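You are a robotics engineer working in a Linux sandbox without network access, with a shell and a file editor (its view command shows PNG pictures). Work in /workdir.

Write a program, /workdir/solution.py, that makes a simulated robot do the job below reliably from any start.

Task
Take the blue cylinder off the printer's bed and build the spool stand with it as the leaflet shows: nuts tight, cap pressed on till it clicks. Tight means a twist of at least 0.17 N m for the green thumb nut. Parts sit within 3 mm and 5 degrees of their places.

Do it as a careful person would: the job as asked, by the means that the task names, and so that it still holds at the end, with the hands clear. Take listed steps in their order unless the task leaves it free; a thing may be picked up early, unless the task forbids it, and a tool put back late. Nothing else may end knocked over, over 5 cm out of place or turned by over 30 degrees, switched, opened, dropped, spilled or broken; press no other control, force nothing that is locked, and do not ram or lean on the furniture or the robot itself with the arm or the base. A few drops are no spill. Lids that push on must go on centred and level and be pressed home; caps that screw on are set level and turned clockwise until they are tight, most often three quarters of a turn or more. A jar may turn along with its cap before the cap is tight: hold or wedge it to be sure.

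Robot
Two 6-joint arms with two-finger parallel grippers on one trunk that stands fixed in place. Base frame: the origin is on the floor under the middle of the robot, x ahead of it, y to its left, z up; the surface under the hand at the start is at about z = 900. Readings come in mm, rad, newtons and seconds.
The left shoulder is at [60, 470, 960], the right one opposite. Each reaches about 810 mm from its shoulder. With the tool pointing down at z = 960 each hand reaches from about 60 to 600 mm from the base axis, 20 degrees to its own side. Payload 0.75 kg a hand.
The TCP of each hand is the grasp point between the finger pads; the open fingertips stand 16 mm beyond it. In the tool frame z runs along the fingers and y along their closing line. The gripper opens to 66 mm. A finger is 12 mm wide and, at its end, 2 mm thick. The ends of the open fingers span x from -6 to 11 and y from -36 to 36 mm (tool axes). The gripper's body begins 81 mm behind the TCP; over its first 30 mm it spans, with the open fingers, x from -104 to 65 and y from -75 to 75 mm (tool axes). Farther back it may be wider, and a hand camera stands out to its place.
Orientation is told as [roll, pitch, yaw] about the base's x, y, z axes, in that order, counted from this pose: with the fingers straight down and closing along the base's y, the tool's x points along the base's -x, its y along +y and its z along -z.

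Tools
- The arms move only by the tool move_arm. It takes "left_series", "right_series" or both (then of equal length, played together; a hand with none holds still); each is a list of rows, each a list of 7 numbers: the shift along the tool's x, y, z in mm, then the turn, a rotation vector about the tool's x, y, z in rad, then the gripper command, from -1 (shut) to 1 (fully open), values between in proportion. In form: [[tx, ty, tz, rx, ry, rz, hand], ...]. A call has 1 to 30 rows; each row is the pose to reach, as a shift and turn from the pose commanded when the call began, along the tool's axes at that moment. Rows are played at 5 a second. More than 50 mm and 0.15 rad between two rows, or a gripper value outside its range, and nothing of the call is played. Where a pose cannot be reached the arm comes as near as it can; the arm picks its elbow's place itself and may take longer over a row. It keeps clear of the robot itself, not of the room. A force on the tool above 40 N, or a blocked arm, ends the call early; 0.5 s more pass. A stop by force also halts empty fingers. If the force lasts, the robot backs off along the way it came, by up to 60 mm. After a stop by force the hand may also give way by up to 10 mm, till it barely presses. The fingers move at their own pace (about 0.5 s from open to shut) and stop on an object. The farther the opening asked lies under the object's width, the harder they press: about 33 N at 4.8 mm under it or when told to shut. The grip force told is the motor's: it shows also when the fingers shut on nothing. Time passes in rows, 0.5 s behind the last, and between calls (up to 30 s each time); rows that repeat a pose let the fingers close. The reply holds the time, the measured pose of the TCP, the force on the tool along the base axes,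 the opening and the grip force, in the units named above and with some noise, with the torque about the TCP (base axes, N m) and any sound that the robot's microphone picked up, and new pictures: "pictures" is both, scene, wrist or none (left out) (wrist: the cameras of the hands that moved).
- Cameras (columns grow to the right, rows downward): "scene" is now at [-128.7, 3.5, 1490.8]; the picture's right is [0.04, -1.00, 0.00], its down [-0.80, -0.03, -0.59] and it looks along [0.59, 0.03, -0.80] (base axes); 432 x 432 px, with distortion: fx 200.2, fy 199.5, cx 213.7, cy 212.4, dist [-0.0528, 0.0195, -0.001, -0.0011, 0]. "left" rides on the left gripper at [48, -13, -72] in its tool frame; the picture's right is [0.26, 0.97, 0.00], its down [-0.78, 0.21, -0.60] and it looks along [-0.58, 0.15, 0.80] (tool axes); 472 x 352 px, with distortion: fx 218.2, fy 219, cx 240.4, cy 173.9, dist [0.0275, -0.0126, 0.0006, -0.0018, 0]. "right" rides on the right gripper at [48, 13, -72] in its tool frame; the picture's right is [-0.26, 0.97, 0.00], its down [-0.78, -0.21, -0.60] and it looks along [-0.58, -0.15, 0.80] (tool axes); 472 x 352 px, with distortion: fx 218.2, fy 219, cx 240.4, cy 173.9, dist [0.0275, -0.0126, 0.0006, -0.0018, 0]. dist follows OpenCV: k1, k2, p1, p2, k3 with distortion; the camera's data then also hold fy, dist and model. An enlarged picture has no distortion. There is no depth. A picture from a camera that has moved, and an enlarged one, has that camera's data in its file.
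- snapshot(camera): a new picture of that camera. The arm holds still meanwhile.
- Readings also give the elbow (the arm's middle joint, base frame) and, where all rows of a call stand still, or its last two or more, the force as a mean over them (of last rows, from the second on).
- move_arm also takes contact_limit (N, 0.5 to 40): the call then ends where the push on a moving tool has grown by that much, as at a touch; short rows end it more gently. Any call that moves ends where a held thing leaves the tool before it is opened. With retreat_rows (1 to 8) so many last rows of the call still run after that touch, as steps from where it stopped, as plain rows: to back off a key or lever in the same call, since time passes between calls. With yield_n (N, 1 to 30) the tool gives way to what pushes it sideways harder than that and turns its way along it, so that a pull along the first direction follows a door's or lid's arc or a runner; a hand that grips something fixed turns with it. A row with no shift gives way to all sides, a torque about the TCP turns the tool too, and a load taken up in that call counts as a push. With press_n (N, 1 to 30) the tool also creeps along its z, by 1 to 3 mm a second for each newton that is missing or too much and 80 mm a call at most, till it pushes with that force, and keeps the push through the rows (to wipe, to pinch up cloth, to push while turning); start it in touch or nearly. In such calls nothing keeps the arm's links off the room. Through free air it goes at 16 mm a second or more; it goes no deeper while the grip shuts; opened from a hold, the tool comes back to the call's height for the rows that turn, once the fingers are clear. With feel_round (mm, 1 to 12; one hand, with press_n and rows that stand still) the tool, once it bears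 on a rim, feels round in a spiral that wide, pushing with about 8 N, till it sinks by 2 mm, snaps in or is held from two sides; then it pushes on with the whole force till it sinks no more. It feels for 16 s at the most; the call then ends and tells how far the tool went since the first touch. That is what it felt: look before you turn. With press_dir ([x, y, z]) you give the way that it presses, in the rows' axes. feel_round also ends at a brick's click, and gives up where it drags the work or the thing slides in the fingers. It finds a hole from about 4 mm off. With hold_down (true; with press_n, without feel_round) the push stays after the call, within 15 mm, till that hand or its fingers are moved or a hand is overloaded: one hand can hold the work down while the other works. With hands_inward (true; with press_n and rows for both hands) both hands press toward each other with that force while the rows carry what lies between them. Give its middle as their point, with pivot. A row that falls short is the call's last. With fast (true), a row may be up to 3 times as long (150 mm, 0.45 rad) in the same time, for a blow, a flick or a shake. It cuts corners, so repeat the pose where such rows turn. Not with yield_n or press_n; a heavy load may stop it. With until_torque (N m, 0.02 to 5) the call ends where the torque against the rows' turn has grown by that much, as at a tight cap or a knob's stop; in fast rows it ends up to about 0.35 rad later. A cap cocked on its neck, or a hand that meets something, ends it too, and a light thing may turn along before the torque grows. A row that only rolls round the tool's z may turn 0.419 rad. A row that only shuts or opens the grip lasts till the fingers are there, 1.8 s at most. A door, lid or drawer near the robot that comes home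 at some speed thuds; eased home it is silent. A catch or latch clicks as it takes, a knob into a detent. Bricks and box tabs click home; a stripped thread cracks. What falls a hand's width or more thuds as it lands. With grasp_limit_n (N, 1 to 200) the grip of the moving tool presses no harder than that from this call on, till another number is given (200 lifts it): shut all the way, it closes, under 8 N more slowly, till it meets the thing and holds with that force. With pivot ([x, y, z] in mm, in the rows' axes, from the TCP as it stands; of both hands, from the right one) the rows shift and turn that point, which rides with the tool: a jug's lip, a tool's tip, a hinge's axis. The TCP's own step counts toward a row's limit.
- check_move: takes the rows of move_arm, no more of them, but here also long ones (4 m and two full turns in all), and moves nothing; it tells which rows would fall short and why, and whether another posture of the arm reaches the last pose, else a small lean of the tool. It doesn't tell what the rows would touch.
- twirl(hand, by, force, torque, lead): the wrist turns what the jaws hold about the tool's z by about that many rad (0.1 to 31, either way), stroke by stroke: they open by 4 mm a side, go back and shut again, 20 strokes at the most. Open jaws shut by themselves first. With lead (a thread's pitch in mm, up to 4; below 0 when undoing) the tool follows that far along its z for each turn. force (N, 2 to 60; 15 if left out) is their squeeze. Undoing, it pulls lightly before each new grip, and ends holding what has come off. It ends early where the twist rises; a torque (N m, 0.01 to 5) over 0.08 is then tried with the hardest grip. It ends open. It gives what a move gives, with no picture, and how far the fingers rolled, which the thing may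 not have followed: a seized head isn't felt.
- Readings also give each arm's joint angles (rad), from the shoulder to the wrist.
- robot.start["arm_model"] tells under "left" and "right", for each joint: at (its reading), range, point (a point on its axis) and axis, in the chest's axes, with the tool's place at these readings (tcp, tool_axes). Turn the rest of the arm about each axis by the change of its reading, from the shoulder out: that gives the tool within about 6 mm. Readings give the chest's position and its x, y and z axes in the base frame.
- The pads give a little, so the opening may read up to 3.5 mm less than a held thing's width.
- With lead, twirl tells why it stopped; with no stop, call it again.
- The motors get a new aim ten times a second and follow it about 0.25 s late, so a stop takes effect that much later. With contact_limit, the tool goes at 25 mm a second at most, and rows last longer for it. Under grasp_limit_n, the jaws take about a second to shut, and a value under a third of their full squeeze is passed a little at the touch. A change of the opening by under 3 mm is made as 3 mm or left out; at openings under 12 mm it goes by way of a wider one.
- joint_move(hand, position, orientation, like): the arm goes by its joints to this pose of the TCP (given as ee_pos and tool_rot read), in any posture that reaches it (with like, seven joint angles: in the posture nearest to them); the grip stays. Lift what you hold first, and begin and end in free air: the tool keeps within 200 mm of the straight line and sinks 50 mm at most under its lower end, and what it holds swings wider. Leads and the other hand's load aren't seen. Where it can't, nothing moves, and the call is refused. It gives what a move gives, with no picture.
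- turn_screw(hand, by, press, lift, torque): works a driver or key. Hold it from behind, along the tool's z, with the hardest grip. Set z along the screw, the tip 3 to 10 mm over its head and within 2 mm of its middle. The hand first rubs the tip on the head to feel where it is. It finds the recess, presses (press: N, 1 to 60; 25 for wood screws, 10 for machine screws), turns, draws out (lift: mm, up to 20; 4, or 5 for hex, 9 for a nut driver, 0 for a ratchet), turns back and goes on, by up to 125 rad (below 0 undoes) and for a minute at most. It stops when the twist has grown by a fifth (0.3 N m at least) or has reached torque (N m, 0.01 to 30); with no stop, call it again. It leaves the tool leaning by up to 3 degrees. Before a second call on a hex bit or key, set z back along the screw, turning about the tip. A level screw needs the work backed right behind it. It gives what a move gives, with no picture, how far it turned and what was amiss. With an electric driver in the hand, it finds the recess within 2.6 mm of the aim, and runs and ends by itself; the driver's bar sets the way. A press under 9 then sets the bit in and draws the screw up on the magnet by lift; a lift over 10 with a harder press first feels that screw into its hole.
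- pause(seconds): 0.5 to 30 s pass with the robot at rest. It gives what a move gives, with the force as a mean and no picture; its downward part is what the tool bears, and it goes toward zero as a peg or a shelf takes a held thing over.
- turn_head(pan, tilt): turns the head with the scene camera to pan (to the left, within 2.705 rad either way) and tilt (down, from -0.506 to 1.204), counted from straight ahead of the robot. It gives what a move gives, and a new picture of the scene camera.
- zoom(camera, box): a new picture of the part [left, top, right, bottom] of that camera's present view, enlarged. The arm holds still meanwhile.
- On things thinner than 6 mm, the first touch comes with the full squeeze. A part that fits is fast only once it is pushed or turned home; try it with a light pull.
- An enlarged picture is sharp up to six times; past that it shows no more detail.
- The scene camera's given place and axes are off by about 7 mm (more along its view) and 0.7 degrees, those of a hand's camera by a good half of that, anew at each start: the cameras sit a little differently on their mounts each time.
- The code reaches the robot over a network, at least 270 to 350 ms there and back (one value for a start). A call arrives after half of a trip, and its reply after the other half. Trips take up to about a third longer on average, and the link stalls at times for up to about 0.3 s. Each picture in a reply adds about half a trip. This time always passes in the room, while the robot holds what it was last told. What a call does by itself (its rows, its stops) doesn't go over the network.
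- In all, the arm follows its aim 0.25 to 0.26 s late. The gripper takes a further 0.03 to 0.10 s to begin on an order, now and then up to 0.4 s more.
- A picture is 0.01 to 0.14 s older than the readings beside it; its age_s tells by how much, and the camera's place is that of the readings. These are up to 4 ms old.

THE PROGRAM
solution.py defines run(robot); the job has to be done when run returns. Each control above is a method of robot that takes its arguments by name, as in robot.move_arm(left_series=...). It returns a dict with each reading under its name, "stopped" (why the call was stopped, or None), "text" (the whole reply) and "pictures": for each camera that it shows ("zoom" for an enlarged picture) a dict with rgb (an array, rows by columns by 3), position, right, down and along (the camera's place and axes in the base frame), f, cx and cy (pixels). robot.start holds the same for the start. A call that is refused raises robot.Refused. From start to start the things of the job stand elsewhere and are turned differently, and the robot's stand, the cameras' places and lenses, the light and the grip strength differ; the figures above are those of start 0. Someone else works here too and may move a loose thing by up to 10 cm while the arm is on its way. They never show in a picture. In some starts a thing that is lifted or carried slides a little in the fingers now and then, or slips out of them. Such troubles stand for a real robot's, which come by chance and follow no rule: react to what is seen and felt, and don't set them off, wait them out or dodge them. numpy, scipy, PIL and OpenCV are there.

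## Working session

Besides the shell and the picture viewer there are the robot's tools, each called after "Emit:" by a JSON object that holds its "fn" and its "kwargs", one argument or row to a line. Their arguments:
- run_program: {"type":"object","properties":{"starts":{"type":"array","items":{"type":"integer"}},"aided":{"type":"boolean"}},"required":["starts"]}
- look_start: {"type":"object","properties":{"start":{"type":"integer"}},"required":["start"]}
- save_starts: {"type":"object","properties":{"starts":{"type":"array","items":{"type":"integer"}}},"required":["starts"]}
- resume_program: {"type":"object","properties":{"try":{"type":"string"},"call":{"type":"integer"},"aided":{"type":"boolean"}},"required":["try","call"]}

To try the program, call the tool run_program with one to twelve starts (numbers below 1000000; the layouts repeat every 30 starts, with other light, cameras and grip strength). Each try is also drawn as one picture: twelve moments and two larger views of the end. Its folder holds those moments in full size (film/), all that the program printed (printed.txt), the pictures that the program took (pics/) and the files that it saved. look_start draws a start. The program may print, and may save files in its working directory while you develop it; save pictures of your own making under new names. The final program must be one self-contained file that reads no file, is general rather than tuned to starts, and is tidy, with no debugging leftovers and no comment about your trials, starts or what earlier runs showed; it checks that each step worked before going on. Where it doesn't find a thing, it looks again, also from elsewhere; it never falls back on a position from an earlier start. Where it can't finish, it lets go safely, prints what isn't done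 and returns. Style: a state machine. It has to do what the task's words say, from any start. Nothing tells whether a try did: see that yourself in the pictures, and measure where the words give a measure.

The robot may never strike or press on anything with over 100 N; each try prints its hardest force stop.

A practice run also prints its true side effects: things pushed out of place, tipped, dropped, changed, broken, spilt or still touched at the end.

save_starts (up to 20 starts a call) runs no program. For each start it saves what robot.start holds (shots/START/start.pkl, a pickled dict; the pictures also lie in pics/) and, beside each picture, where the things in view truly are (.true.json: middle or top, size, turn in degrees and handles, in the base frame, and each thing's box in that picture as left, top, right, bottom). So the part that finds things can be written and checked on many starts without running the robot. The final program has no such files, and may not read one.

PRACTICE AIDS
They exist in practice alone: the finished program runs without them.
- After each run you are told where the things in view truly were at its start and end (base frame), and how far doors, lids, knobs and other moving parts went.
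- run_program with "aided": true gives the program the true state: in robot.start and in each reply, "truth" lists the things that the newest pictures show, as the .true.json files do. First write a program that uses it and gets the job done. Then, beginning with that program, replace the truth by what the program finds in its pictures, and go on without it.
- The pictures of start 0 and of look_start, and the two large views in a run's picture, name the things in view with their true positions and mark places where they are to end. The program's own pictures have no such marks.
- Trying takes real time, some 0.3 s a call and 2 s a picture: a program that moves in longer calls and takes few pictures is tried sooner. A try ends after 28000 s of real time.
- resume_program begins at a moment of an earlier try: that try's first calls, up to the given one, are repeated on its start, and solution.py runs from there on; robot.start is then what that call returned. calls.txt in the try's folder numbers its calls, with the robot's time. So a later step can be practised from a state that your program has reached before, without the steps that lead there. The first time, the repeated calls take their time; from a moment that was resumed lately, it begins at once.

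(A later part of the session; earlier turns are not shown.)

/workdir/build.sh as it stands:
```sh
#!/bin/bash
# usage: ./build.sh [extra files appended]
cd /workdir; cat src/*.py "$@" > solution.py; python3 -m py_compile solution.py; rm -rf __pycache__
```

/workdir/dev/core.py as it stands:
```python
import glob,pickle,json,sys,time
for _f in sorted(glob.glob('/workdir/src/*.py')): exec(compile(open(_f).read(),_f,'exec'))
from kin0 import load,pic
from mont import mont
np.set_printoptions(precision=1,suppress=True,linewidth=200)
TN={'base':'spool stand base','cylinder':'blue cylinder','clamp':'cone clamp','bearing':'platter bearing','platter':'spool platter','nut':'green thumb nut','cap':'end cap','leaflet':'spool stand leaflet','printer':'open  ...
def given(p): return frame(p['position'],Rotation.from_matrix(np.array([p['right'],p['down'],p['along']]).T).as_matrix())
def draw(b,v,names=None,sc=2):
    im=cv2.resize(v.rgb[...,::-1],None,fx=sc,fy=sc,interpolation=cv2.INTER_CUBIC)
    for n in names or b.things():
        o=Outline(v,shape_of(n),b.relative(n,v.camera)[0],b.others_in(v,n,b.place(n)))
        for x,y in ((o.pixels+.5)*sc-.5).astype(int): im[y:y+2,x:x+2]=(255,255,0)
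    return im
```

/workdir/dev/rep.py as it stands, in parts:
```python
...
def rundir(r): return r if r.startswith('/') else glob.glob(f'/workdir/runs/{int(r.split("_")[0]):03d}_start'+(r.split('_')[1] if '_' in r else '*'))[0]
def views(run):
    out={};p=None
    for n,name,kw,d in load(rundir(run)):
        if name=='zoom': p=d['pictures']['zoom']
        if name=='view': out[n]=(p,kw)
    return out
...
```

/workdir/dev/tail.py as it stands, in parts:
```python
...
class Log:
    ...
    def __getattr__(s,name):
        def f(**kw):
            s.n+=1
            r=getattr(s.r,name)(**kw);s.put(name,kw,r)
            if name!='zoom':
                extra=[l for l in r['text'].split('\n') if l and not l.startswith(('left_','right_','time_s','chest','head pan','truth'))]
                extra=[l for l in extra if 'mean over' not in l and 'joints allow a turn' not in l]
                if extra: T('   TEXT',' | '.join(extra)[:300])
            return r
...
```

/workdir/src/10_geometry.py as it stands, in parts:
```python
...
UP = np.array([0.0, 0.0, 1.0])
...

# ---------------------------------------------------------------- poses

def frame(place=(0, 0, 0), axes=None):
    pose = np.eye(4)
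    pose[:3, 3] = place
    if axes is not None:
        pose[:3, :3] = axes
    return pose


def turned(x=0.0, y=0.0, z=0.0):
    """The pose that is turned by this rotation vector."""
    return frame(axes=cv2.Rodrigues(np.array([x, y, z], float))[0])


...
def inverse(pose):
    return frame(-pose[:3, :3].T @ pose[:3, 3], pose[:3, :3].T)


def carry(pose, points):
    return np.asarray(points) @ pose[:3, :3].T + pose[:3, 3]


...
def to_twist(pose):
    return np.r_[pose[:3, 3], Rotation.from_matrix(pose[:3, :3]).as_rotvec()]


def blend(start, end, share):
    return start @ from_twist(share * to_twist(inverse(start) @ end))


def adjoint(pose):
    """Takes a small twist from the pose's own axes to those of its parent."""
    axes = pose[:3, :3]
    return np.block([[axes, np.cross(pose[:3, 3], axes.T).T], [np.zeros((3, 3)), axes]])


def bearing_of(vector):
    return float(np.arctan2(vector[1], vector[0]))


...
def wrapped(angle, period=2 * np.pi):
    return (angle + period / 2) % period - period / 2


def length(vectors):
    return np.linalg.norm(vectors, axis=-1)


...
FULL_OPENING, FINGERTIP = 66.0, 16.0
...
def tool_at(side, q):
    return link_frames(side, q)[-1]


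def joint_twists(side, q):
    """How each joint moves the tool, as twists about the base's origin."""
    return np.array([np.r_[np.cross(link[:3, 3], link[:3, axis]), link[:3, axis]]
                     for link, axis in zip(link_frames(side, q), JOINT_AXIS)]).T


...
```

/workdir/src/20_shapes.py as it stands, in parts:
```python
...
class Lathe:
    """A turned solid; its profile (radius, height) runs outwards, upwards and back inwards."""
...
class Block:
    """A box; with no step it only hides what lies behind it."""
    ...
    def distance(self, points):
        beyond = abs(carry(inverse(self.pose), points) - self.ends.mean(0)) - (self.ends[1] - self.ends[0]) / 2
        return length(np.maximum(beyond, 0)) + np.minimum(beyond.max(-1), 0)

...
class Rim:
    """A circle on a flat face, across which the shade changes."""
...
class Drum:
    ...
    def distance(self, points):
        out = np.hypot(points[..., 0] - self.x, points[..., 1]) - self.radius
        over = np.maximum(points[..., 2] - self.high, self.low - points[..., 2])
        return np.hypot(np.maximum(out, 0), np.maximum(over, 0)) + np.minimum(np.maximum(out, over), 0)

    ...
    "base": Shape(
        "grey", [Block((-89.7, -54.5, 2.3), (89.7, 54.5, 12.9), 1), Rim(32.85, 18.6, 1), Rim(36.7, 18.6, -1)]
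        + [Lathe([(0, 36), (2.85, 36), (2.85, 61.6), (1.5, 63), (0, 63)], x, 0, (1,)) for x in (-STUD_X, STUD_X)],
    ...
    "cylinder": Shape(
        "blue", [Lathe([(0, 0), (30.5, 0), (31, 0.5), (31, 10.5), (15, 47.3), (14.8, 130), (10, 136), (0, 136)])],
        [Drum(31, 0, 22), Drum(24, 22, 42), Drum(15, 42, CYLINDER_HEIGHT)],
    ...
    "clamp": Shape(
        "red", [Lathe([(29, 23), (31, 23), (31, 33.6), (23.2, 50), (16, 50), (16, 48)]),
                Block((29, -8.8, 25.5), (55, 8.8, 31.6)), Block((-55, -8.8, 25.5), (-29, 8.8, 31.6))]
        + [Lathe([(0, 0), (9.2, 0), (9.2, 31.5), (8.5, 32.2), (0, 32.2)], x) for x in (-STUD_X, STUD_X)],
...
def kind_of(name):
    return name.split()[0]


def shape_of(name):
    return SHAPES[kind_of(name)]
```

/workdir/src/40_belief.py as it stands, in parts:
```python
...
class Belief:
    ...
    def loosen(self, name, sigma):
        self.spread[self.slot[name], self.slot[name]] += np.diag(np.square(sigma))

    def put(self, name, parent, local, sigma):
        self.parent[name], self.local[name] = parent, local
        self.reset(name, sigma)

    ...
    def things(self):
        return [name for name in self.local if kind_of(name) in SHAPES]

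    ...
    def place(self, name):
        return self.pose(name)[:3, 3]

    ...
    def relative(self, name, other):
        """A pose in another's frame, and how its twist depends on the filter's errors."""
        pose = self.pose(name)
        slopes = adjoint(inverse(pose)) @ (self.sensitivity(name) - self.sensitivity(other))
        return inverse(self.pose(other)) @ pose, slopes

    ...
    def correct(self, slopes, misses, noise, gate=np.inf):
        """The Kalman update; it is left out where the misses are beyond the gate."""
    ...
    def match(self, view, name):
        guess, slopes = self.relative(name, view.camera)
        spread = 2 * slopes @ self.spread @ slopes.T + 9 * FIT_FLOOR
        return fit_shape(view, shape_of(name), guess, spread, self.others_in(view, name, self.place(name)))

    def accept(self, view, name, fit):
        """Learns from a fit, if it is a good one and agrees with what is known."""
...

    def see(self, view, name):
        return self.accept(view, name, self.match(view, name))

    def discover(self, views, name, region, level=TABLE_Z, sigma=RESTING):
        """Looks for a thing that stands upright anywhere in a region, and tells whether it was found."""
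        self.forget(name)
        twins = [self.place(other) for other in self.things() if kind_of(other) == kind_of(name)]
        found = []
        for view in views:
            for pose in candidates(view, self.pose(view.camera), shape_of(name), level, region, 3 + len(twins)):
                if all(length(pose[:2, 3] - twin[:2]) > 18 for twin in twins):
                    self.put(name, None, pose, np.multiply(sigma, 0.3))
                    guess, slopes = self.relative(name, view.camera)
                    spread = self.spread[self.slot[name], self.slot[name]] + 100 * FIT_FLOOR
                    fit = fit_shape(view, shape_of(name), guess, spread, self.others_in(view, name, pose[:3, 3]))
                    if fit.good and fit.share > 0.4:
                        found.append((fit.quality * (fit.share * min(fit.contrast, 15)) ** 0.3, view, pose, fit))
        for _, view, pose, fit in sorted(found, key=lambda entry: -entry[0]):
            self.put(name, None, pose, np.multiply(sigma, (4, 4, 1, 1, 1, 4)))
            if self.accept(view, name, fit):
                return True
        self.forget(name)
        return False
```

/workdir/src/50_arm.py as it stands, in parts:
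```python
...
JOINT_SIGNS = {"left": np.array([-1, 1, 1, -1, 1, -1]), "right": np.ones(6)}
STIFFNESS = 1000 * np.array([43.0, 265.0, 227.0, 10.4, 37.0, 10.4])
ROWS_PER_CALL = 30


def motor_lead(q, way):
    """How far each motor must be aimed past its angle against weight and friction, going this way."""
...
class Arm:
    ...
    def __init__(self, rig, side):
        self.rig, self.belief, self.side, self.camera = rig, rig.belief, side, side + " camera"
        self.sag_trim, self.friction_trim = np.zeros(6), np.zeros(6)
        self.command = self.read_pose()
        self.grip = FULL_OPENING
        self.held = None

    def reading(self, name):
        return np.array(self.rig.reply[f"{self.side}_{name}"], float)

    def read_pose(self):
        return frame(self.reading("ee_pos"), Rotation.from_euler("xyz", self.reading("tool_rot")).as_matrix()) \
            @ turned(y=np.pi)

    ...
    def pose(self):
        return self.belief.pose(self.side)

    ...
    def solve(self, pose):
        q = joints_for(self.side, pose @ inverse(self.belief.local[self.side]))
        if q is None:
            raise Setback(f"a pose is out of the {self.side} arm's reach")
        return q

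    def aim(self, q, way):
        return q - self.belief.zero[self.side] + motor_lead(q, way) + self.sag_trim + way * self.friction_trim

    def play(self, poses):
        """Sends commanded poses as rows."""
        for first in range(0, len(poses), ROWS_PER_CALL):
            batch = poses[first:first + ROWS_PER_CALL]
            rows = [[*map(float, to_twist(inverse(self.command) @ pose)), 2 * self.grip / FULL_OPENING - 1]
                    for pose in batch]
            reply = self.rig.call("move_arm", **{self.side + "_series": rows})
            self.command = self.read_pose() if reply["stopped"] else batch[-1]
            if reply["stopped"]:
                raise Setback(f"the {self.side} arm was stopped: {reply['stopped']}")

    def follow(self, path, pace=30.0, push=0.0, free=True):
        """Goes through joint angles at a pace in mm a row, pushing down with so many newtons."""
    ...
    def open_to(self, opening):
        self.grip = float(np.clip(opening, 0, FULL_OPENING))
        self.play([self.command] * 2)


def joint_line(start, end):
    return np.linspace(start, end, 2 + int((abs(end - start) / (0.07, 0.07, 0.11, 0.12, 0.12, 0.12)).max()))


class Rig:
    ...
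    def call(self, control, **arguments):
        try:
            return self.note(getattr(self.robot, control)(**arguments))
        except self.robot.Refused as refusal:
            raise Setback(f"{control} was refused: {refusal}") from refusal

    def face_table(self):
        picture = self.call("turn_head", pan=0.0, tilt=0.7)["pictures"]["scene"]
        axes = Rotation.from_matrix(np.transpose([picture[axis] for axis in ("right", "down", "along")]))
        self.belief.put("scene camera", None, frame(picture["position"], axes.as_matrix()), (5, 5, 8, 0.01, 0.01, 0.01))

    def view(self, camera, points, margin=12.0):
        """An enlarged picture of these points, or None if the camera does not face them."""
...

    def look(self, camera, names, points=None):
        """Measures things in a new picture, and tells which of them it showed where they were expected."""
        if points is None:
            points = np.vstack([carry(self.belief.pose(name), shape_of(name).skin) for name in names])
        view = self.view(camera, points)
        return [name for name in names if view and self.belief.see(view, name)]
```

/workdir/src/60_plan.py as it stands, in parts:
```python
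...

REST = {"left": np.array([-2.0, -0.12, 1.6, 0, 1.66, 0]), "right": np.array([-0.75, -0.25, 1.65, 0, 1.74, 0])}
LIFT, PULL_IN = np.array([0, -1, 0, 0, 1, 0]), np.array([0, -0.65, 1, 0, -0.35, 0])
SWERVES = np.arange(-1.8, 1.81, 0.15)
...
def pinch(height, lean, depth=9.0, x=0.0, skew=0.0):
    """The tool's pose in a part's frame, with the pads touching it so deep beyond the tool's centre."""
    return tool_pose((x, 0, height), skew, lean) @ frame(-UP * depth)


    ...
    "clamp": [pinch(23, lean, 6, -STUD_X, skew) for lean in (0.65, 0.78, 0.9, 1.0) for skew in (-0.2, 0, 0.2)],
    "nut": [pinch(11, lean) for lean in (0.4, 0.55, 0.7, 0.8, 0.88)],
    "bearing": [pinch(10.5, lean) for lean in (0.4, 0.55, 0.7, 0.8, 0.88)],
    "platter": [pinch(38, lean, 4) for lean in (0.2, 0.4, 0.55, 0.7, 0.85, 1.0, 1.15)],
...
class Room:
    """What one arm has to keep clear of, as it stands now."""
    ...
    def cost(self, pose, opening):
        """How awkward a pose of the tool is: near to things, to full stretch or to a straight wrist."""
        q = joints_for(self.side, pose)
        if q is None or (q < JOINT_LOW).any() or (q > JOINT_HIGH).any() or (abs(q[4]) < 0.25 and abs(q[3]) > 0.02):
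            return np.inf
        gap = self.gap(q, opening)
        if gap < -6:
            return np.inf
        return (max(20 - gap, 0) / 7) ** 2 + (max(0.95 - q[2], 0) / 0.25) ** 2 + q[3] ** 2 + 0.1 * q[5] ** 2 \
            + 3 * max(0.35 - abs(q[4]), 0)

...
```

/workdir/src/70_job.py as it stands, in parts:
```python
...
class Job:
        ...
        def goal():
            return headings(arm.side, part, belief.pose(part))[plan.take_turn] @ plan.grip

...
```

View /workdir/runs/014_start0/film.png

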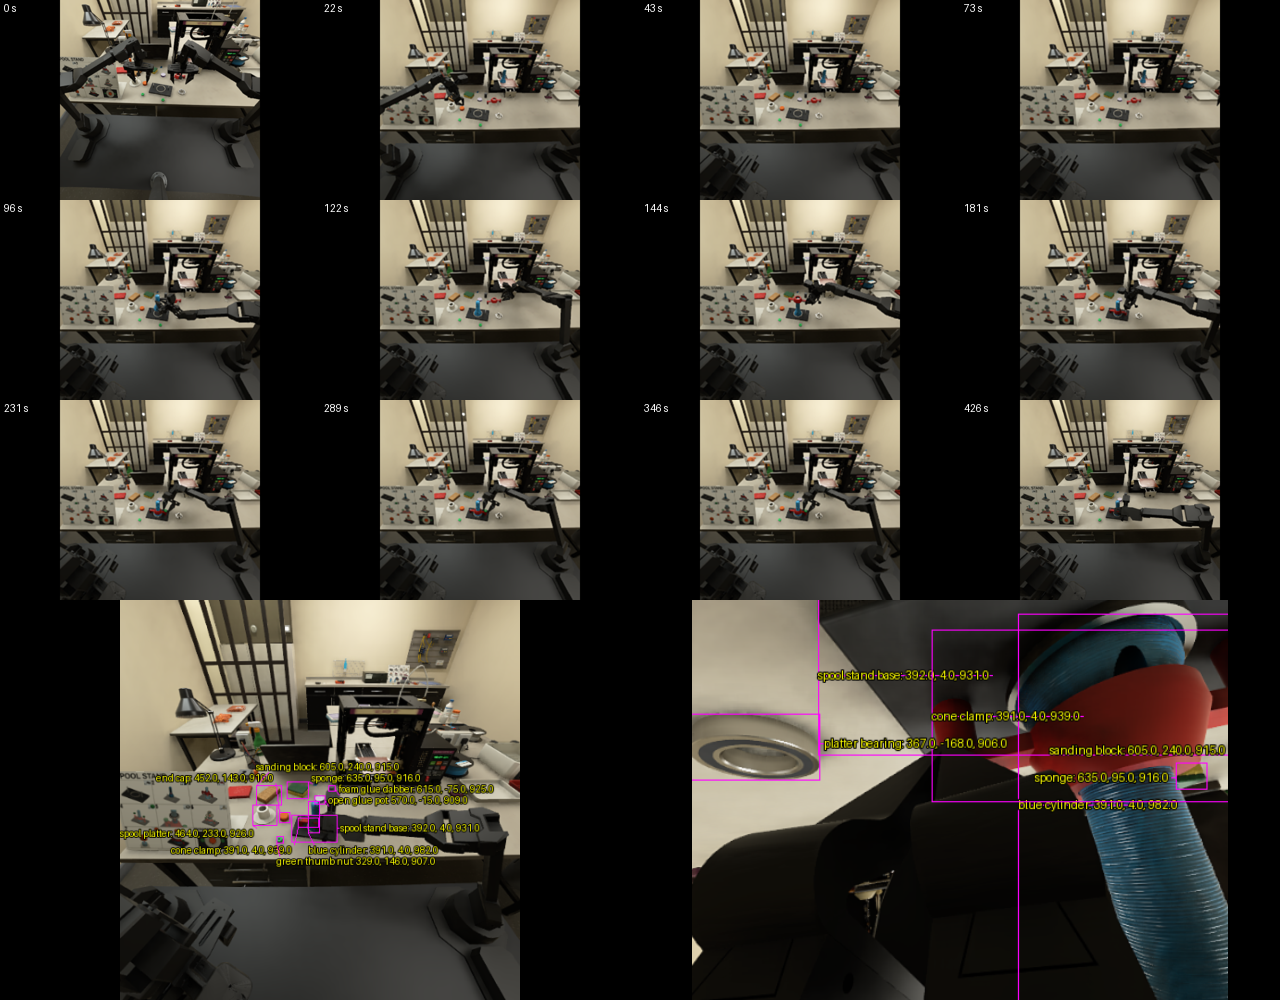

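```bash
cd /workdir && cat runs/014_start0/printed.txt | head -20; sed -n '190,200p' runs/014_start0/calls.txt | cut -c1-200; cat dev/kin0.py; cd dev && cat > /tmp/mk.py <<'E'
from rep import *
import base64,zlib
V=views('14');L=load(rundir('14'))
cmd=[kw for n,name,kw,d in L if name=='cmd' and n==193][0]
start=L[0][3]
blob=dict(belief=V[194][1]['belief'],command=cmd['command'],pics=start['pictures'])
s=base64.b64encode(zlib.compress(pickle.dumps(blob))).decode()
open('/tmp/exp.py','w').write('BLOB="'+s+'"\n'+'''
def run(robot):
    global LOG,JOB
    import base64,zlib
    B=pickle.loads(zlib.decompress(base64.b64decode(BLOB)))
    LOG=Log(robot)
    LOG.start=dict(robot.start);LOG.start['pictures']={k:dict(p,rgb=np.zeros((432,432,3) if k=='scene' else (352,472,3),np.uint8)) for k,p in B['pics'].items()}
    JOB=Job(LOG);b=JOB.belief;b.__dict__.update(B['belief']);b.spread=b.spread.astype(float)
    arm=JOB.arms['right'];arm.command=B['command'];arm.grip=36.6;rig=JOB.rig
    grip=pinch(11,0.7);h0=bearing_of(arm.pose[:,2])
    at=lambda h: frame(b.place('nut a'))@turned(z=h)@grip
    def tell(tag):
        t=arm.reading('wrist_torque')
        print(tag,'h%.2f'%wrapped(h0-bearing_of(arm.pose[:,2])),'T',t*100,'roll%.2f'%(t@arm.pose[:3,2]),'F',arm.reading('ft_force').round(),'off',(arm.pose@inverse(grip))[:3,3]-b.place('nut a'),arm.opening,rig.reply['stopped'])
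    def stroke(a,e,**kw):
        here=arm.joints;poses=[]
        for h in np.linspace(a,e,int(abs(a-e)/0.125)+2)[1:]:
            q=arm.solve(at(h0-h));way=np.clip((q-here)/0.0008,-1,1);here=q
            load=np.r_[-3*UP,np.cross(tool_at('right',q)[:3,3],-3*UP)]
            poses.append(tool_at('right',arm.aim(q,way)+load@joint_twists('right',q)/STIFFNESS))
        rows=[[*map(float,to_twist(inverse(arm.command)@p)),-1] for p in poses]
        r=rig.call('move_arm',right_series=rows,**kw)
        arm.command=arm.read_pose() if r['stopped'] else poses[-1]
    def back():
        arm.open_to(36.6)
        now=wrapped(h0-bearing_of(arm.pose[:,2]))
        arm.follow([arm.solve(at(h0-h)) for h in np.linspace(now,0,int(abs(now)/0.125)+2)[1:]])
        r=rig.robot.snapshot(camera='right')
        print('  ',[(t['centre'],t['yaw']) for t in r['truth'] if 'stand base' in t['name'] or ('nut' in t['name'] and t['centre'][2]>930)])
    for tq,e in ((0.12,2.5),(0.18,0.9),(0.22,0.9),(0.27,0.9),(0.33,0.9),(0.42,0.9)):
        arm.open_to(0);tell('shut')
        stroke(0,e,until_torque=tq);tell(tq)
        if not rig.reply['stopped']:
            rig.call('pause',seconds=1.0);tell('pause')
        back()
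''')
E
cp /tmp/mk.py mk_tmp.py && python3 mk_tmp.py && rm mk_tmp.py && cd .. && ./build.sh dev/tail.py /tmp/exp.py
```

```text
[201] tighten: the right arm was stopped: stopped in row 23 (right hand): the held thing left the tool; the commanded pose is now the measured one
^^^^^^
  File "solution.py", line 1282, in tighten
    arm.follow([arm.solve(at(heading)) for heading in sweep[1:]], push=3, free=False)
    ~~~~~~~~~~^^^^^^^^^^^^^^^^^^^^^^^^^^^^^^^^^^^^^^^^^^^^^^^^^^^^^^^^^^^^^^^^^^^^^^^
  File "solution.py", line 1336, in new
    r=old(self,*a,**k);after(self,r,*a,**k);return r
  File "solution.py", line 817, in follow
    self.play(poses[1:] + poses[-1:])
    ~~~~~~~~~^^^^^^^^^^^^^^^^^^^^^^^^
  File "solution.py", line 803, in play
    raise Setback(f"the {self.side} arm was stopped: {reply['stopped']}")
<run_path>.Setback: the right arm was stopped: stopped in row 23 (right hand): the held thing left the tool; the commanded pose is now the measured one

calls 201 cpu 28
190 391.5 s move_arm
191 396.9 s move_arm
192 398.3 s move_arm
193 403.8 s move_arm
194 404.0 s zoom
195 405.9 s move_arm
196 411.3 s move_arm
197 412.7 s move_arm
198 418.2 s move_arm
199 418.5 s zoom
200 420.3 s move_arm
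import sys;sys.path.insert(0,'/workdir/dev')
from lib0 import *
import glob,os
def load(run):
    run=glob.glob(f'/workdir/runs/{run:03d}_*')[0] if isinstance(run,int) else run
    L=[];f=open(run+'/log.pkl','rb')
    while True:
        try:L.append(pickle.load(f))
        except EOFError:break
    F={c:sorted(glob.glob(f'{run}/pics/*_{c}.png'),key=lambda x:int(x.split('/')[-1].split('_')[0])) for c in('scene','left','right','zoom')}
    for e in L:
        n,name,kw,d=e
        for c,p in d.get('pictures',{}).items(): p['file']=F[c].pop(0) if F[c] else None
    return L
def pic(p):
    return dict(p,rgb=cv2.imread(p['file'])[...,::-1].copy())
```

Emit:
{"fn": "resume_program", "kwargs": {
  "try": "014_start0",
  "call": 193,
  "aided": true
}}

```text
start 0: the program ran to its end; ended at 469 s after 33 calls; force stops 0; side effects: none; picture: runs/015_start0/film.png
truly, at the start (base frame, mm): spool stand base middle [388.0, 3.0, 931.0], turned -102.0 degrees; blue cylinder middle [761.0, -267.0, 1061.0], turned -143.0 degrees; cone clamp middle [531.0, -149.0, 925.0], turned 101.0 degrees; platter bearing middle [367.0, -168.0, 906.0], turned 125.0 degrees; spool platter middle [464.0, 233.0, 926.0], turned 89.0 degrees; green thumb nut middle [329.0, 146.0, 907.0], turned -84.0 degrees; green thumb nut middle [280.0, -15.0, 907.0], turned -165.0 degrees; end cap middle [452.0, 143.0, 910.0], turned -169.0 degrees; open glue pot middle [570.0, -15.0, 909.0], turned -90.0 degrees; foam glue dabber middle [615.0, -75.0, 925.0]; sanding block middle [605.0, 240.0, 915.0], turned -32.0 degrees; sponge middle [635.0, 95.0, 916.0]; spool stand leaflet middle [378.0, 520.0, 1033.0], turned -91.0 degrees
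truly, at the end (base frame, mm): spool stand base middle [389.0, 3.0, 931.0], turned -101.0 degrees; blue cylinder middle [389.0, 3.0, 982.0], turned -103.0 degrees; cone clamp middle [389.0, 3.0, 939.0], turned 79.0 degrees; platter bearing middle [367.0, -168.0, 906.0], turned 125.0 degrees; spool platter middle [464.0, 233.0, 926.0], turned 89.0 degrees; green thumb nut middle [329.0, 146.0, 907.0], turned -84.0 degrees; green thumb nut middle [377.0, -57.0, 953.0], turned 175.0 degrees; end cap middle [452.0, 143.0, 910.0], turned -169.0 degrees; open glue pot middle [570.0, -15.0, 909.0], turned -90.0 degrees; sponge middle [635.0, 95.0, 916.0]; support scrap middle [701.0, 6.0, 905.0], turned -20.0 degrees; sanding block middle [605.0, 240.0, 915.0], turned -32.0 degrees; laptop lid middle [784.0, 104.0, 1022.0], turned to 123.0 degrees (shut 0.0, open 135.0); print bed middle [747.0, -322.0, 984.0], slid to 150.0 (shut 0.0, open 150.0)
truly, parts that move: printer purge button slides from 0 (shut) to 2 (open) mm: -0 at the start, -0 to -0 on the way, -0 at the end; printer heat button slides from 0 (shut) to 2 (open) mm: -0 at the start, -0 to -0 on the way, -0 at the end; printer stop button slides from 0 (shut) to 2 (open) mm: -0 at the start, -0 to -0 on the way, -0 at the end; printer bed out button slides from 0 (shut) to 2 (open) mm: -0 at the start, -0 to -0 on the way, -0 at the end; printer print button slides from 0 (shut) to 2 (open) mm: -0 at the start, -0 to -0 on the way, -0 at the end; laptop lid turns from 0 (shut) to 135 (open) degrees: 123 at the start, 123 to 123 on the way, 123 at the end; cable chain slides from 0 (shut) to 52 (open) mm: 0 at the start, 0 to 0 on the way, 0 at the end; print bed slides from 0 (shut) to 150 (open) mm: 150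 at the start, 150 to 150 on the way, 150 at the end
shut h-0.00 T [ 11. -18. -17.] roll0.00 F [-2. -4.  3.] off [ 0.6 -0.2  0.4] 23.7 None
0.12 h2.08 T [-19.  -4. -28.] roll0.10 F [-1.  1.  4.] off [-2.2 -0.5 -0.3] 23.1 stopped in row 18 (right hand): the torque grew by the amount asked; the commanded pose is now the measured one
   [([389.0, 3.0, 931.0], -102.0), ([376.0, -58.0, 953.0], -175.0)]
shut h0.01 T [ 6. -3. -9.] roll0.03 F [-11.  -9.   0.] off [ 1.   0.7 12.3] 23.1 None
0.18 h0.38 T [  9. -24. -22.] roll0.01 F [-3. -3. -0.] off [ 4.4 -4.3 15.9] 0.0 stopped in row 4 (right hand): the held thing left the tool; the commanded pose is now the measured one
   [([389.0, 4.0, 931.0], -101.0), ([377.0, -57.0, 953.0], -177.0)]
shut h0.02 T [ 16. -12. -26.] roll0.07 F [-13. -10.   0.] off [0.7 1.6 9.3] 23.3 None
0.22 h0.92 T [  1. -12. -11.] roll0.01 F [-2. -2. -1.] off [ 1.3 -2.4 15.7] 0.0 stopped in row 8 (right hand): the held thing left the tool; the commanded pose is now the measured one
   [([390.0, 4.0, 931.0], -101.0), ([378.0, -57.0, 953.0], 179.0)]
shut h0.03 T [ -1. -10. -29.] roll0.18 F [-10.  -6.   0.] off [1.1 1.8 7.7] 23.5 None
0.27 h0.92 T [-4. 26. 27.] roll-0.04 F [7. 1. 2.] off [ 2.3 -5.8  6.9] 23.3 None
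pause h0.92 T [-12.  29.  27.] roll-0.03 F [7. 1. 1.] off [ 2.1 -5.8  6.7] 23.3 None
   [([390.0, 4.0, 931.0], -101.0), ([378.0, -57.0, 953.0], 177.0)]
shut h0.02 T [ -5. -18. -21.] roll0.11 F [-8. -7. -0.] off [0.7 1.2 6.8] 23.5 None
0.33 h0.91 T [-7. 32. 37.] roll-0.09 F [ 7. -1.  3.] off [ 1.9 -5.8  6.4] 23.5 None
pause h0.92 T [-15.  35.  35.] roll-0.05 F [ 7. -1.  2.] off [ 2.  -6.1  6.5] 23.3 None
   [([389.0, 3.0, 931.0], -101.0), ([377.0, -57.0, 953.0], 176.0)]
shut h0.01 T [ 21. -18. -28.] roll0.04 F [-12.  -8.   0.] off [1.3 0.6 5.5] 23.5 None
0.42 h0.91 T [-17.  37.  57.] roll-0.21 F [9. 2. 2.] off [ 1.7 -5.8  5.1] 23.3 None
pause h0.92 T [-16.  29.  40.] roll-0.13 F [8. 2. 1.] off [ 1.7 -5.9  5.1] 23.3 None
   [([389.0, 3.0, 931.0], -101.0), ([377.0, -57.0, 953.0], 175.0)]
```

```bash
cd /workdir && head -12 runs/015_start0/trace.txt | cut -c1-200; cd dev; python3 - <<'E'
from rep import *
for n,name,kw,d in load(rundir('15'))[:14]:
    if 'right_ee_pos' in d: print(n,name,d['right_ee_pos'],d['right_tool_rot'],d['right_ft_force'],d['right_wrist_torque'],d['time_s'])
E
cd ..; sed -i "s/arm.command=arm.read_pose() if r\['stopped'\] else poses\[-1\]/arm.command=tool_at('right',arm.aim(arm.joints,np.zeros(6))) if r['stopped'] else poses[-1]/; s/((0.12,2.5),(0.18,0.9),(0.22,0.9),(0.27,0.9),(0.33,0.9),(0.42,0.9))/((0.2,2.5),(0.2,0.9),(0.25,0.9),(0.3,0.9),(0.36,0.9),(0.45,0.9))/" /tmp/exp.py && ./build.sh dev/tail.py /tmp/exp.py
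```

```text
   1  405.2   grip r 0 -> 23.7 32.5
   2  412.8    TEXT stopped in row 18 (right hand): the torque grew by the amount asked; the commanded pose is now the measured one
   3  414.2   grip r 36.6 -> 36.1 0.0
   4  418.8   go r [377.2 -61.8 964.8] miss[ 1.5  1.3 12.7] dq[ -1 -13 -19   4   9  -7] F[-12  -9  -3] Tz-0.23 o36.1
   5  418.8    TEXT taken
   6  420.7   grip r 0 -> 23.1 33.0
   7  422.9    TEXT stopped in row 4 (right hand): the held thing left the tool; the commanded pose is now the measured one
   8  424.3   grip r 36.6 -> 37.0 0.1
   9  426.1   go r [377.2 -61.8 964.8] miss[0.9 1.9 9.5] dq[  1 -13 -10   2  -1   3] F[-11  -8  -2] Tz-0.26 o37.0
  10  426.1    TEXT taken
  11  427.9   grip r 0 -> 23.3 33.0
  12  432.0    TEXT stopped in row 8 (right hand): the held thing left the tool; the commanded pose is now the measured one
0 start [383.2, -63.1, 972.6] [-0.033, -0.764, 2.419] [-11.3, -9.1, -1.8] [0.17, -0.15, -0.25] 403.8
1 move_arm [384.1, -63.7, 973.8] [-0.04, -0.763, 2.431] [-2.3, -3.9, 3.4] [0.11, -0.18, -0.17] 405.2
2 move_arm [369.8, -69.4, 959.3] [0.041, -0.641, 0.269] [-1.0, 1.4, 4.2] [-0.19, -0.04, -0.28] 412.8
3 move_arm [369.8, -69.3, 959.4] [0.037, -0.642, 0.274] [1.1, 2.4, 1.0] [-0.2, 0.08, -0.18] 414.2
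4 move_arm [384.8, -62.4, 986.2] [-0.073, -0.761, 2.454] [-11.8, -8.7, -2.6] [0.17, -0.16, -0.23] 418.8
6 move_arm [384.1, -63.3, 985.8] [-0.066, -0.761, 2.456] [-10.8, -8.8, 0.2] [0.06, -0.03, -0.09] 420.7
7 move_arm [386.3, -69.4, 988.9] [-0.059, -0.751, 2.098] [-3.2, -2.9, -0.5] [0.09, -0.24, -0.22] 422.9
8 move_arm [386.8, -69.4, 989.4] [-0.061, -0.752, 2.098] [-1.1, -0.7, -0.2] [0.06, -0.06, -0.06] 424.3
9 move_arm [384.3, -61.7, 982.9] [-0.059, -0.76, 2.433] [-10.7, -8.2, -1.5] [0.15, -0.16, -0.26] 426.1
11 move_arm [383.9, -62.1, 982.8] [-0.052, -0.759, 2.435] [-13.2, -10.0, 0.2] [0.16, -0.12, -0.26] 427.9
```

Emit:
{"fn": "resume_program", "kwargs": {
  "try": "014_start0",
  "call": 193,
  "aided": true
}}

```text
start 0: the program ran to its end; ended at 472 s after 34 calls; force stops 0; side effects: none; picture: runs/016_start0/film.png
truly, at the start (base frame, mm): spool stand base middle [388.0, 3.0, 931.0], turned -102.0 degrees; blue cylinder middle [761.0, -267.0, 1061.0], turned -143.0 degrees; cone clamp middle [531.0, -149.0, 925.0], turned 101.0 degrees; platter bearing middle [367.0, -168.0, 906.0], turned 125.0 degrees; spool platter middle [464.0, 233.0, 926.0], turned 89.0 degrees; green thumb nut middle [329.0, 146.0, 907.0], turned -84.0 degrees; green thumb nut middle [280.0, -15.0, 907.0], turned -165.0 degrees; end cap middle [452.0, 143.0, 910.0], turned -169.0 degrees; open glue pot middle [570.0, -15.0, 909.0], turned -90.0 degrees; foam glue dabber middle [615.0, -75.0, 925.0]; sanding block middle [605.0, 240.0, 915.0], turned -32.0 degrees; sponge middle [635.0, 95.0, 916.0]; spool stand leaflet middle [378.0, 520.0, 1033.0], turned -91.0 degrees
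truly, at the end (base frame, mm): spool stand base middle [388.0, 3.0, 931.0], turned -102.0 degrees; blue cylinder middle [388.0, 3.0, 982.0], turned -103.0 degrees; cone clamp middle [388.0, 2.0, 939.0], turned 78.0 degrees; platter bearing middle [367.0, -168.0, 906.0], turned 125.0 degrees; spool platter middle [464.0, 233.0, 926.0], turned 89.0 degrees; green thumb nut middle [329.0, 146.0, 907.0], turned -84.0 degrees; green thumb nut middle [375.0, -58.0, 953.0], turned 173.0 degrees; end cap middle [452.0, 143.0, 910.0], turned -169.0 degrees; open glue pot middle [570.0, -15.0, 909.0], turned -90.0 degrees; sponge middle [635.0, 95.0, 916.0]; sanding block middle [605.0, 240.0, 915.0], turned -32.0 degrees; laptop lid middle [784.0, 104.0, 1022.0], turned to 123.0 degrees (shut 0.0, open 135.0); print bed middle [747.0, -322.0, 984.0], slid to 150.0 (shut 0.0, open 150.0)
truly, parts that move: laptop lid turns from 0 (shut) to 135 (open) degrees: 123 at the start, 123 to 123 on the way, 123 at the end; print bed slides from 0 (shut) to 150 (open) mm: 150 at the start, 150 to 150 on the way, 150 at the end
shut h-0.00 T [ 11. -18. -17.] roll0.00 F [-2. -4.  3.] off [ 0.6 -0.2  0.4] 23.7 None
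0.2 h2.12 T [ -5.   9. -21.] roll0.15 F [-1.  3.  6.] off [-2.4 -0.6 -0.3] 23.3 stopped in row 19 (right hand): the torque grew by the amount asked; the commanded pose is now the measured one
   [([389.0, 3.0, 931.0], -102.0), ([376.0, -58.0, 953.0], -176.0)]
shut h-0.02 T [  9. -11. -11.] roll-0.01 F [-2. -6.  5.] off [ 1.6 -1.  -0.4] 23.3 None
0.2 h0.83 T [ -3. -20. -25.] roll0.07 F [-6. -3. -5.] off [ 0.6 -6.2 -2.3] 23.1 stopped in row 8 (right hand): the torque grew by the amount asked; the commanded pose is now the measured one
   [([388.0, 3.0, 931.0], -102.0), ([376.0, -58.0, 953.0], 174.0)]
shut h-0.02 T [ 25. -19. -18.] roll-0.07 F [-10. -10.   2.] off [ 0.3 -0.4  0.4] 23.7 None
0.25 h0.88 T [-1. 27. 45.] roll-0.18 F [9. 6. 4.] off [ 0.1 -2.  -1.6] 23.7 None
pause h0.88 T [-5.  6. 27.] roll-0.17 F [8. 7. 2.] off [-0.  -2.  -1.6] 23.7 None
   [([388.0, 3.0, 931.0], -102.0), ([376.0, -58.0, 953.0], 174.0)]
shut h-0.02 T [ 32. -35. -27.] roll-0.10 F [-10. -11.   2.] off [ 0.2 -0.5  0. ] 23.7 None
0.3 h0.88 T [-3. 31. 42.] roll-0.13 F [9. 6. 3.] off [-0.4 -2.1 -2.2] 23.7 None
pause h0.88 T [-5. 24. 29.] roll-0.07 F [9. 6. 2.] off [-0.3 -2.2 -2.2] 23.7 None
   [([388.0, 3.0, 931.0], -102.0), ([375.0, -58.0, 953.0], 174.0)]
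shut h-0.01 T [ 29. -22. -18.] roll-0.10 F [-13. -12.  -0.] off [ 0.  -0.6  0.4] 23.5 None
0.36 h0.87 T [-1. 21. 48.] roll-0.24 F [8. 6. 3.] off [-0.4 -1.8 -1.7] 23.7 None
pause h0.88 T [-4. 19. 37.] roll-0.17 F [8. 7. 3.] off [-0.4 -1.9 -1.7] 23.7 None
   [([388.0, 3.0, 931.0], -102.0), ([375.0, -58.0, 953.0], 174.0)]
shut h-0.02 T [ 30. -23. -21.] roll-0.08 F [-14. -11.   1.] off [ 0.3 -0.6  0.3] 23.7 None
0.45 h0.88 T [-5. 29. 49.] roll-0.20 F [10.  6.  4.] off [-0.3 -2.4 -2.1] 23.7 None
pause h0.88 T [-4. 22. 33.] roll-0.12 F [8. 7. 4.] off [-0.3 -2.5 -2.1] 23.7 None
   [([388.0, 3.0, 931.0], -102.0), ([375.0, -58.0, 953.0], 173.0)]
```

```bash
cd /workdir && head -14 runs/016_start0/calls.txt; python3 - <<'E'
s=open('/tmp/exp.py').read()
i=s.index("    for tq,e in")
s=s[:i]+'''    def yaw():
        r=rig.robot.snapshot(camera='right')
        print('  ',[(t['centre'],t['yaw']) for t in r['truth'] if 'stand base' in t['name'] or ('nut' in t['name'] and t['centre'][2]>930)])
    def shut(n):
        arm.grip=0;rig.call('move_arm',right_series=[[0,0,0,0,0,0,-1]]*2,grasp_limit_n=n)
    shut(200);stroke(0,0.9);tell('free');back()
    for n,e,kw in ((11,1.3,{}),(17,0.9,{}),(24,0.9,{}),(200,0.9,{}),(200,0.9,dict(fast=True,step=0.31))):
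        shut(n);stroke(0,e,**kw);tell(f'{n} {arm.reading("gripper_force")}');back()
'''
s=s.replace("def stroke(a,e,**kw):","def stroke(a,e,step=0.125,**kw):").replace("np.linspace(a,e,int(abs(a-e)/0.125)+2)","np.linspace(a,e,int(abs(a-e)/step)+2)")
open('/tmp/exp.py','w').write(s)
E
./build.sh dev/tail.py /tmp/exp.py
```

```text
1 2.1 s joint_move
2 5.1 s joint_move
3 6.6 s turn_head
4 7.0 s zoom
5 7.5 s zoom
6 8.0 s zoom
7 8.4 s zoom
8 16.4 s zoom
9 21.6 s move_arm
10 21.9 s zoom
11 26.0 s move_arm
12 26.3 s zoom
13 30.2 s move_arm
14 30.5 s zoom
```

Emit:
{"fn": "resume_program", "kwargs": {
  "try": "014_start0",
  "call": 193,
  "aided": true
}}

```text
start 0: the program ran to its end; ended at 456 s after 30 calls; force stops 0; side effects: none; picture: runs/017_start0/film.png
truly, at the start (base frame, mm): spool stand base middle [388.0, 3.0, 931.0], turned -102.0 degrees; blue cylinder middle [761.0, -267.0, 1061.0], turned -143.0 degrees; cone clamp middle [531.0, -149.0, 925.0], turned 101.0 degrees; platter bearing middle [367.0, -168.0, 906.0], turned 125.0 degrees; spool platter middle [464.0, 233.0, 926.0], turned 89.0 degrees; green thumb nut middle [329.0, 146.0, 907.0], turned -84.0 degrees; green thumb nut middle [280.0, -15.0, 907.0], turned -165.0 degrees; end cap middle [452.0, 143.0, 910.0], turned -169.0 degrees; open glue pot middle [570.0, -15.0, 909.0], turned -90.0 degrees; foam glue dabber middle [615.0, -75.0, 925.0]; sanding block middle [605.0, 240.0, 915.0], turned -32.0 degrees; sponge middle [635.0, 95.0, 916.0]; spool stand leaflet middle [378.0, 520.0, 1033.0], turned -91.0 degrees
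truly, at the end (base frame, mm): spool stand base middle [388.0, 3.0, 931.0], turned -102.0 degrees; blue cylinder middle [388.0, 3.0, 982.0], turned -103.0 degrees; cone clamp middle [388.0, 3.0, 939.0], turned 78.0 degrees; platter bearing middle [367.0, -168.0, 906.0], turned 125.0 degrees; spool platter middle [464.0, 233.0, 926.0], turned 89.0 degrees; green thumb nut middle [329.0, 146.0, 907.0], turned -84.0 degrees; green thumb nut middle [376.0, -58.0, 953.0], turned 172.0 degrees; end cap middle [452.0, 143.0, 910.0], turned -169.0 degrees; open glue pot middle [570.0, -15.0, 909.0], turned -90.0 degrees; sponge middle [635.0, 95.0, 916.0]; sanding block middle [605.0, 240.0, 915.0], turned -32.0 degrees; laptop lid middle [784.0, 104.0, 1022.0], turned to 123.0 degrees (shut 0.0, open 135.0); print bed middle [747.0, -322.0, 984.0], slid to 150.0 (shut 0.0, open 150.0)
truly, parts that move: laptop lid turns from 0 (shut) to 135 (open) degrees: 123 at the start, 123 to 123 on the way, 123 at the end; print bed slides from 0 (shut) to 150 (open) mm: 150 at the start, 150 to 150 on the way, 150 at the end
free h0.90 T [ 6. 21. 14.] roll0.03 F [12. 12.  1.] off [ 0.1 -1.3  0.1] 23.7 None
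   [([389.0, 3.0, 931.0], -102.0), ([376.0, -58.0, 954.0], -126.0)]
11 9.0 h1.30 T [-8. 26. 14.] roll0.02 F [10.  6.  2.] off [-0.8 -2.8 -2.5] 23.9 None
   [([389.0, 3.0, 931.0], -102.0), ([376.0, -58.0, 953.0], -163.0)]
17 14.2 h0.90 T [-2. 17. 19.] roll-0.04 F [10.  6.  1.] off [ 0.4 -3.6 -1.6] 23.7 None
   [([389.0, 3.0, 931.0], -102.0), ([376.0, -58.0, 953.0], -170.0)]
24 20.3 h0.90 T [-4. 16. 29.] roll-0.12 F [9. 5. 3.] off [ 0.3 -3.  -0.7] 23.9 None
   [([389.0, 3.0, 931.0], -102.0), ([376.0, -58.0, 953.0], -178.0)]
200 33.0 h0.90 T [-1. 37. 60.] roll-0.23 F [7. 0. 5.] off [ 0.5 -5.7  0.1] 23.3 None
   [([388.0, 3.0, 931.0], -102.0), ([376.0, -58.0, 953.0], 173.0)]
200 33.0 h0.89 T [ 2. 22. 38.] roll-0.15 F [10.  8.  3.] off [ 0.1 -2.3 -1.3] 23.7 None
   [([388.0, 3.0, 931.0], -102.0), ([376.0, -58.0, 953.0], 172.0)]
```

```bash
cd /workdir
python3 - <<'E'
import re
def sub(f,a,b,c=1):
    s=open(f).read();assert a in s,(f,a);open(f,'w').write(s.replace(a,b) if c==0 else s.replace(a,b,c))
f='src/20_shapes.py'
sub(f,"Rim(32.85, 18.6, 1)","Rim(33, 18.6, 1)")
sub(f,"(15, 47.3), (14.8, 130)","(15.1, 47.3), (15, 130)")
sub(f,"Lathe([(29, 23), (31, 23), (31, 33.6),","Lathe([(29, 22.7), (31.1, 22.7), (31.1, 33.6),")
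sub(f,"Block((29, -8.8, 25.5), (55, 8.8, 31.6)), Block((-55, -8.8, 25.5), (-29, 8.8, 31.6))","Block((29, -8.9, 24.3), (55, 8.9, 31.8)), Block((-55, -8.9, 24.3), (-29, 8.9, 31.8))")

f='src/40_belief.py'
sub(f,'''    def see(self, view, name):
        return self.accept(view, name, self.match(view, name))
''','''    def see(self, views, name, doubt=None):
        """Whether any of the views shows a thing where it is expected, or else within a wider doubt."""
        seen = any([self.accept(view, name, self.match(view, name)) for view in views])
        if not seen and doubt is not None:
            before = self.spread.copy()
            self.loosen(name, doubt)
            seen = self.see(views, name)
            if not seen:
                self.spread = before
        return seen

    def pin(self, name, parent, place, sigma):
        """Learns that a thing stands upright at a place on another."""
        pose, slopes = self.relative(name, parent)
        misses = to_twist(inverse(pose) @ frame(place) @ turned(z=bearing_of(pose[:, 0])))
        self.correct(slopes[:5], misses[:5], np.diag(np.square(sigma)))

    def taken(self, view, name, place):
        """Whether another known thing stands at a place, or one of the same kind in line with it."""
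        eye = self.place(view.camera)
        return any(self.distance(other, place + 6 * UP) < 0 or kind_of(other) == kind_of(name)
                   and length(np.cross(self.place(other) - eye, place - eye)) < 16 * length(place - eye)
                   for other in self.things() if other != name and other != "printer")
''')
sub(f,'''        twins = [self.place(other) for other in self.things() if kind_of(other) == kind_of(name)]
''','')
sub(f,"level, region, 3 + len(twins)):","level, region, 4):")
sub(f,"if all(length(pose[:2, 3] - twin[:2]) > 18 for twin in twins):","if not self.taken(view, name, pose[:3, 3]):")

f='src/50_arm.py'
s=open(f).read()
i=s.index("    def play(self, poses):");j=s.index("def joint_line")
s=s[:i]+'''    def conclude(self, reply, command):
        """Notes what the motors now aim at; after a stop that has to be guessed from where the arm is."""
        why = reply["stopped"] or ("out of reach" in reply["text"] and "a row was out of reach")
        self.command = tool_at(self.side, self.aim(self.joints, 0)) if why else command
        if why:
            self.adrift = True
            raise Stopped(f"the {self.side} arm: {why}")

    def play(self, poses, **options):
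        """Sends commanded poses as rows."""
        for first in range(0, len(poses), ROWS_PER_CALL):
            batch = poses[first:first + ROWS_PER_CALL]
            rows = [[*map(float, to_twist(inverse(self.command) @ pose)), 2 * self.grip / FULL_OPENING - 1]
                    for pose in batch]
            self.conclude(self.rig.call("move_arm", **{self.side + "_series": rows}, **options), batch[-1])

    def open_to(self, opening):
        self.grip = min(opening, FULL_OPENING)
        self.play([self.command] * 2)

    def follow(self, path, pace=30.0, push=None, jaws=None, **options):
        """Sets the jaws, then goes through joint angles at a pace in mm a row.

        In touch with something it pushes down with so many newtons; in free air it learns from what it misses.
        """
        here, poses = self.joints, [self.command] * (1 if jaws is None else 2)
        self.grip = self.grip if jaws is None else min(jaws, FULL_OPENING)
        for q in path:
            way = np.clip((q - here) / 0.0008, -1, 1)
            here = np.where(abs(way) == 1, q, here)
            load = -(push or 0) * np.r_[UP, np.cross(tool_at(self.side, q)[:3, 3], UP)]
            start, end = poses[-1], tool_at(self.side, self.aim(q, way) + load @ joint_twists(self.side, q) / STIFFNESS)
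            shift, turn = apart(start, end)
            count = int(max(shift / pace, turn / (0.3 if options.get("fast") else 0.148))) + 1
            poses += [blend(start, end, (k + 1) / count) for k in range(count)]
        self.play(poses[1:] + poses[-1:] * (push is None), **options)
        if push is None:
            self.learn((path[-1] - self.joints) * (abs(way) == 1), way)

    def learn(self, short, way):
        if self.adrift:
            self.command, self.adrift = tool_at(self.side, self.aim(self.joints, way)), False
        else:
            short = 0.2 * np.clip(short, -0.006, 0.006)
            self.sag_trim = np.clip(self.sag_trim + short, -0.012, 0.012)
            self.friction_trim = np.clip(self.friction_trim + way * short, -0.007, 0.007)

    def glide(self, goal, start=None, pace=15.0, **options):
        """Moves the tool along a straight line."""
        start = self.pose if start is None else start
        count = int(apart(start, goal)[0] / (0.9 * pace)) + 1
        self.follow([self.solve(blend(start, goal, (k + 1) / count)) for k in range(count)], pace, **options)

    def settle(self, goal, across, upright=1.5, tries=5):
        """Corrects the tool's pose until it is that near to the goal."""
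        for _ in range(tries):
            miss = self.pose[:3, 3] - goal[:3, 3]
            if length(miss[:2]) < across and abs(miss[2]) < upright and apart(goal, self.pose)[1] < across / 40:
                break
            self.glide(goal)

    def swing(self, q):
        """Lets the robot move by its joints, which is the only safe way through a straight wrist."""
        aim = self.aim(q, np.sign(q - self.joints))
        pose = tool_at(self.side, aim)
        angles = Rotation.from_matrix((pose @ turned(y=np.pi))[:3, :3]).as_euler("xyz")
        like = np.insert(aim * JOINT_SIGNS[self.side], 2, 0)
        self.conclude(self.rig.call("joint_move", hand=self.side, position=pose[:3, 3].tolist(),
                                    orientation=angles.tolist(), like=like.tolist()), pose)

    def move(self, goal):
        """Takes the arm to these joint angles by a way that is clear of all known things."""
        route = Room(self.rig, self.side, load=self.held).route(self.joints, goal, max(self.grip, self.opening))
        legs = list(zip([self.joints] + route, route))
        if all(a[4] * b[4] > 0 and min(abs(a[4]), abs(b[4])) > 0.2 for a, b in legs):
            return self.follow(np.vstack([joint_line(a, b)[1:] for a, b in legs]), pace=48)
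        for q in route:
            if abs(q - self.joints).max() > 0.03:
                self.swing(q)

    def rest(self):
        if abs(self.joints - REST[self.side]).max() > 0.2:
            self.move(REST[self.side])


'''+s[j:]
s=s.replace("        self.command = self.read_pose()\n        self.grip","        self.command, self.adrift = self.read_pose(), False\n        self.grip")
i=s.index("    def look(self, camera")
s=s[:i]+'''    def views(self, cameras, names, margin=12.0):
        points = np.vstack([carry(self.belief.pose(name), shape_of(name).skin) for name in names])
        return list(filter(None, (self.view(camera, points, margin) for camera in cameras)))


'''
s=s.replace('''ROWS_PER_CALL = 30
''','''ROWS_PER_CALL = 30
SCENE = "scene camera"
REST = {"left": np.array([-2.0, -0.12, 1.6, 0, 1.66, 0]), "right": np.array([-0.75, -0.25, 1.65, 0, 1.74, 0])}
''').replace('self.belief.put("scene camera", None','self.belief.put(SCENE, None')
open(f,'w').write(s)

f='src/10_geometry.py'
sub(f,'''

# ---------------------------------------------------------------- poses
''','''

class Stopped(Setback):
    """The robot ended a move early."""


# ---------------------------------------------------------------- poses
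''')
sub(f,'''def adjoint(pose):''','''def apart(start, end):
    """How far, and by how much of a turn, two poses differ."""
    return length(to_twist(inverse(start) @ end).reshape(2, 3))


def adjoint(pose):''')

f='src/60_plan.py'
sub(f,'''REST = {"left": np.array([-2.0, -0.12, 1.6, 0, 1.66, 0]), "right": np.array([-0.75, -0.25, 1.65, 0, 1.74, 0])}
''','')
sub(f,'"nut": [pinch(11, lean)','"nut": [pinch(12, lean)')
sub(f,'pinch(10.5, lean)','pinch(12, lean)')
sub(f,''' or (abs(q[4]) < 0.25 and abs(q[3]) > 0.02):''',''' or abs(q[4]) < 0.25:''')
E
grep -rn "out of reach" runs/*/printed.txt runs/*/trace.txt 2>/dev/null | head -3 | cut -c1-300; cd dev; python3 - <<'E'
from rep import *
import collections
C=collections.Counter()
import re
for r in glob.glob('/workdir/runs/*/log.pkl'):
    for n,name,kw,d in load(r[:-8]):
        for l in d.get('text','').split('\n'):
            if l and not l.startswith(('left_','right_','time_s','chest','head pan','truth')): C[(name,re.sub(r'[-\d.]+','#',l)[:220])]+=1
for k,v in C.most_common(30): print(v,k)
E
```

```text
653 ('move_arm', "right joints allow a turn about the tool's z of: [#, #]")
264 ('zoom', '# times; it has an f, cx and cy of its own')
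125 ('move_arm', "left joints allow a turn about the tool's z of: [#, #]")
18 ('snapshot', 'taken')
8 ('move_arm', "right hand out of reach, approached as far as the arm can: row # (row #: the arm can't take that pose from this posture; short by # mm and # rad)")
6 ('move_arm', 'stops so far: #, the hardest at # N')
5 ('move_arm', 'stopped in row # (right hand): the force on the tool passed its limit at # N (the readings are from after the stop); the commanded pose is now the measured one')
3 ('start', "right joints allow a turn about the tool's z of: [#, #]")
3 ('move_arm', 'stopped in row # (right hand): the torque grew by the amount asked; the commanded pose is now the measured one')
3 ('move_arm', 'stopped in row # (right hand): the held thing left the tool; the commanded pose is now the measured one')
3 ('move_arm', 'right hand out of reach, approached as far as the arm can: row # (row #: joint # at its end (# is at the shoulder); short by # mm and # rad)')
2 ('move_arm', 'right hand out of reach, approached as far as the arm can: row # (row #: joint #, # at its end (# is at the shoulder); short by # mm and # rad)')
```

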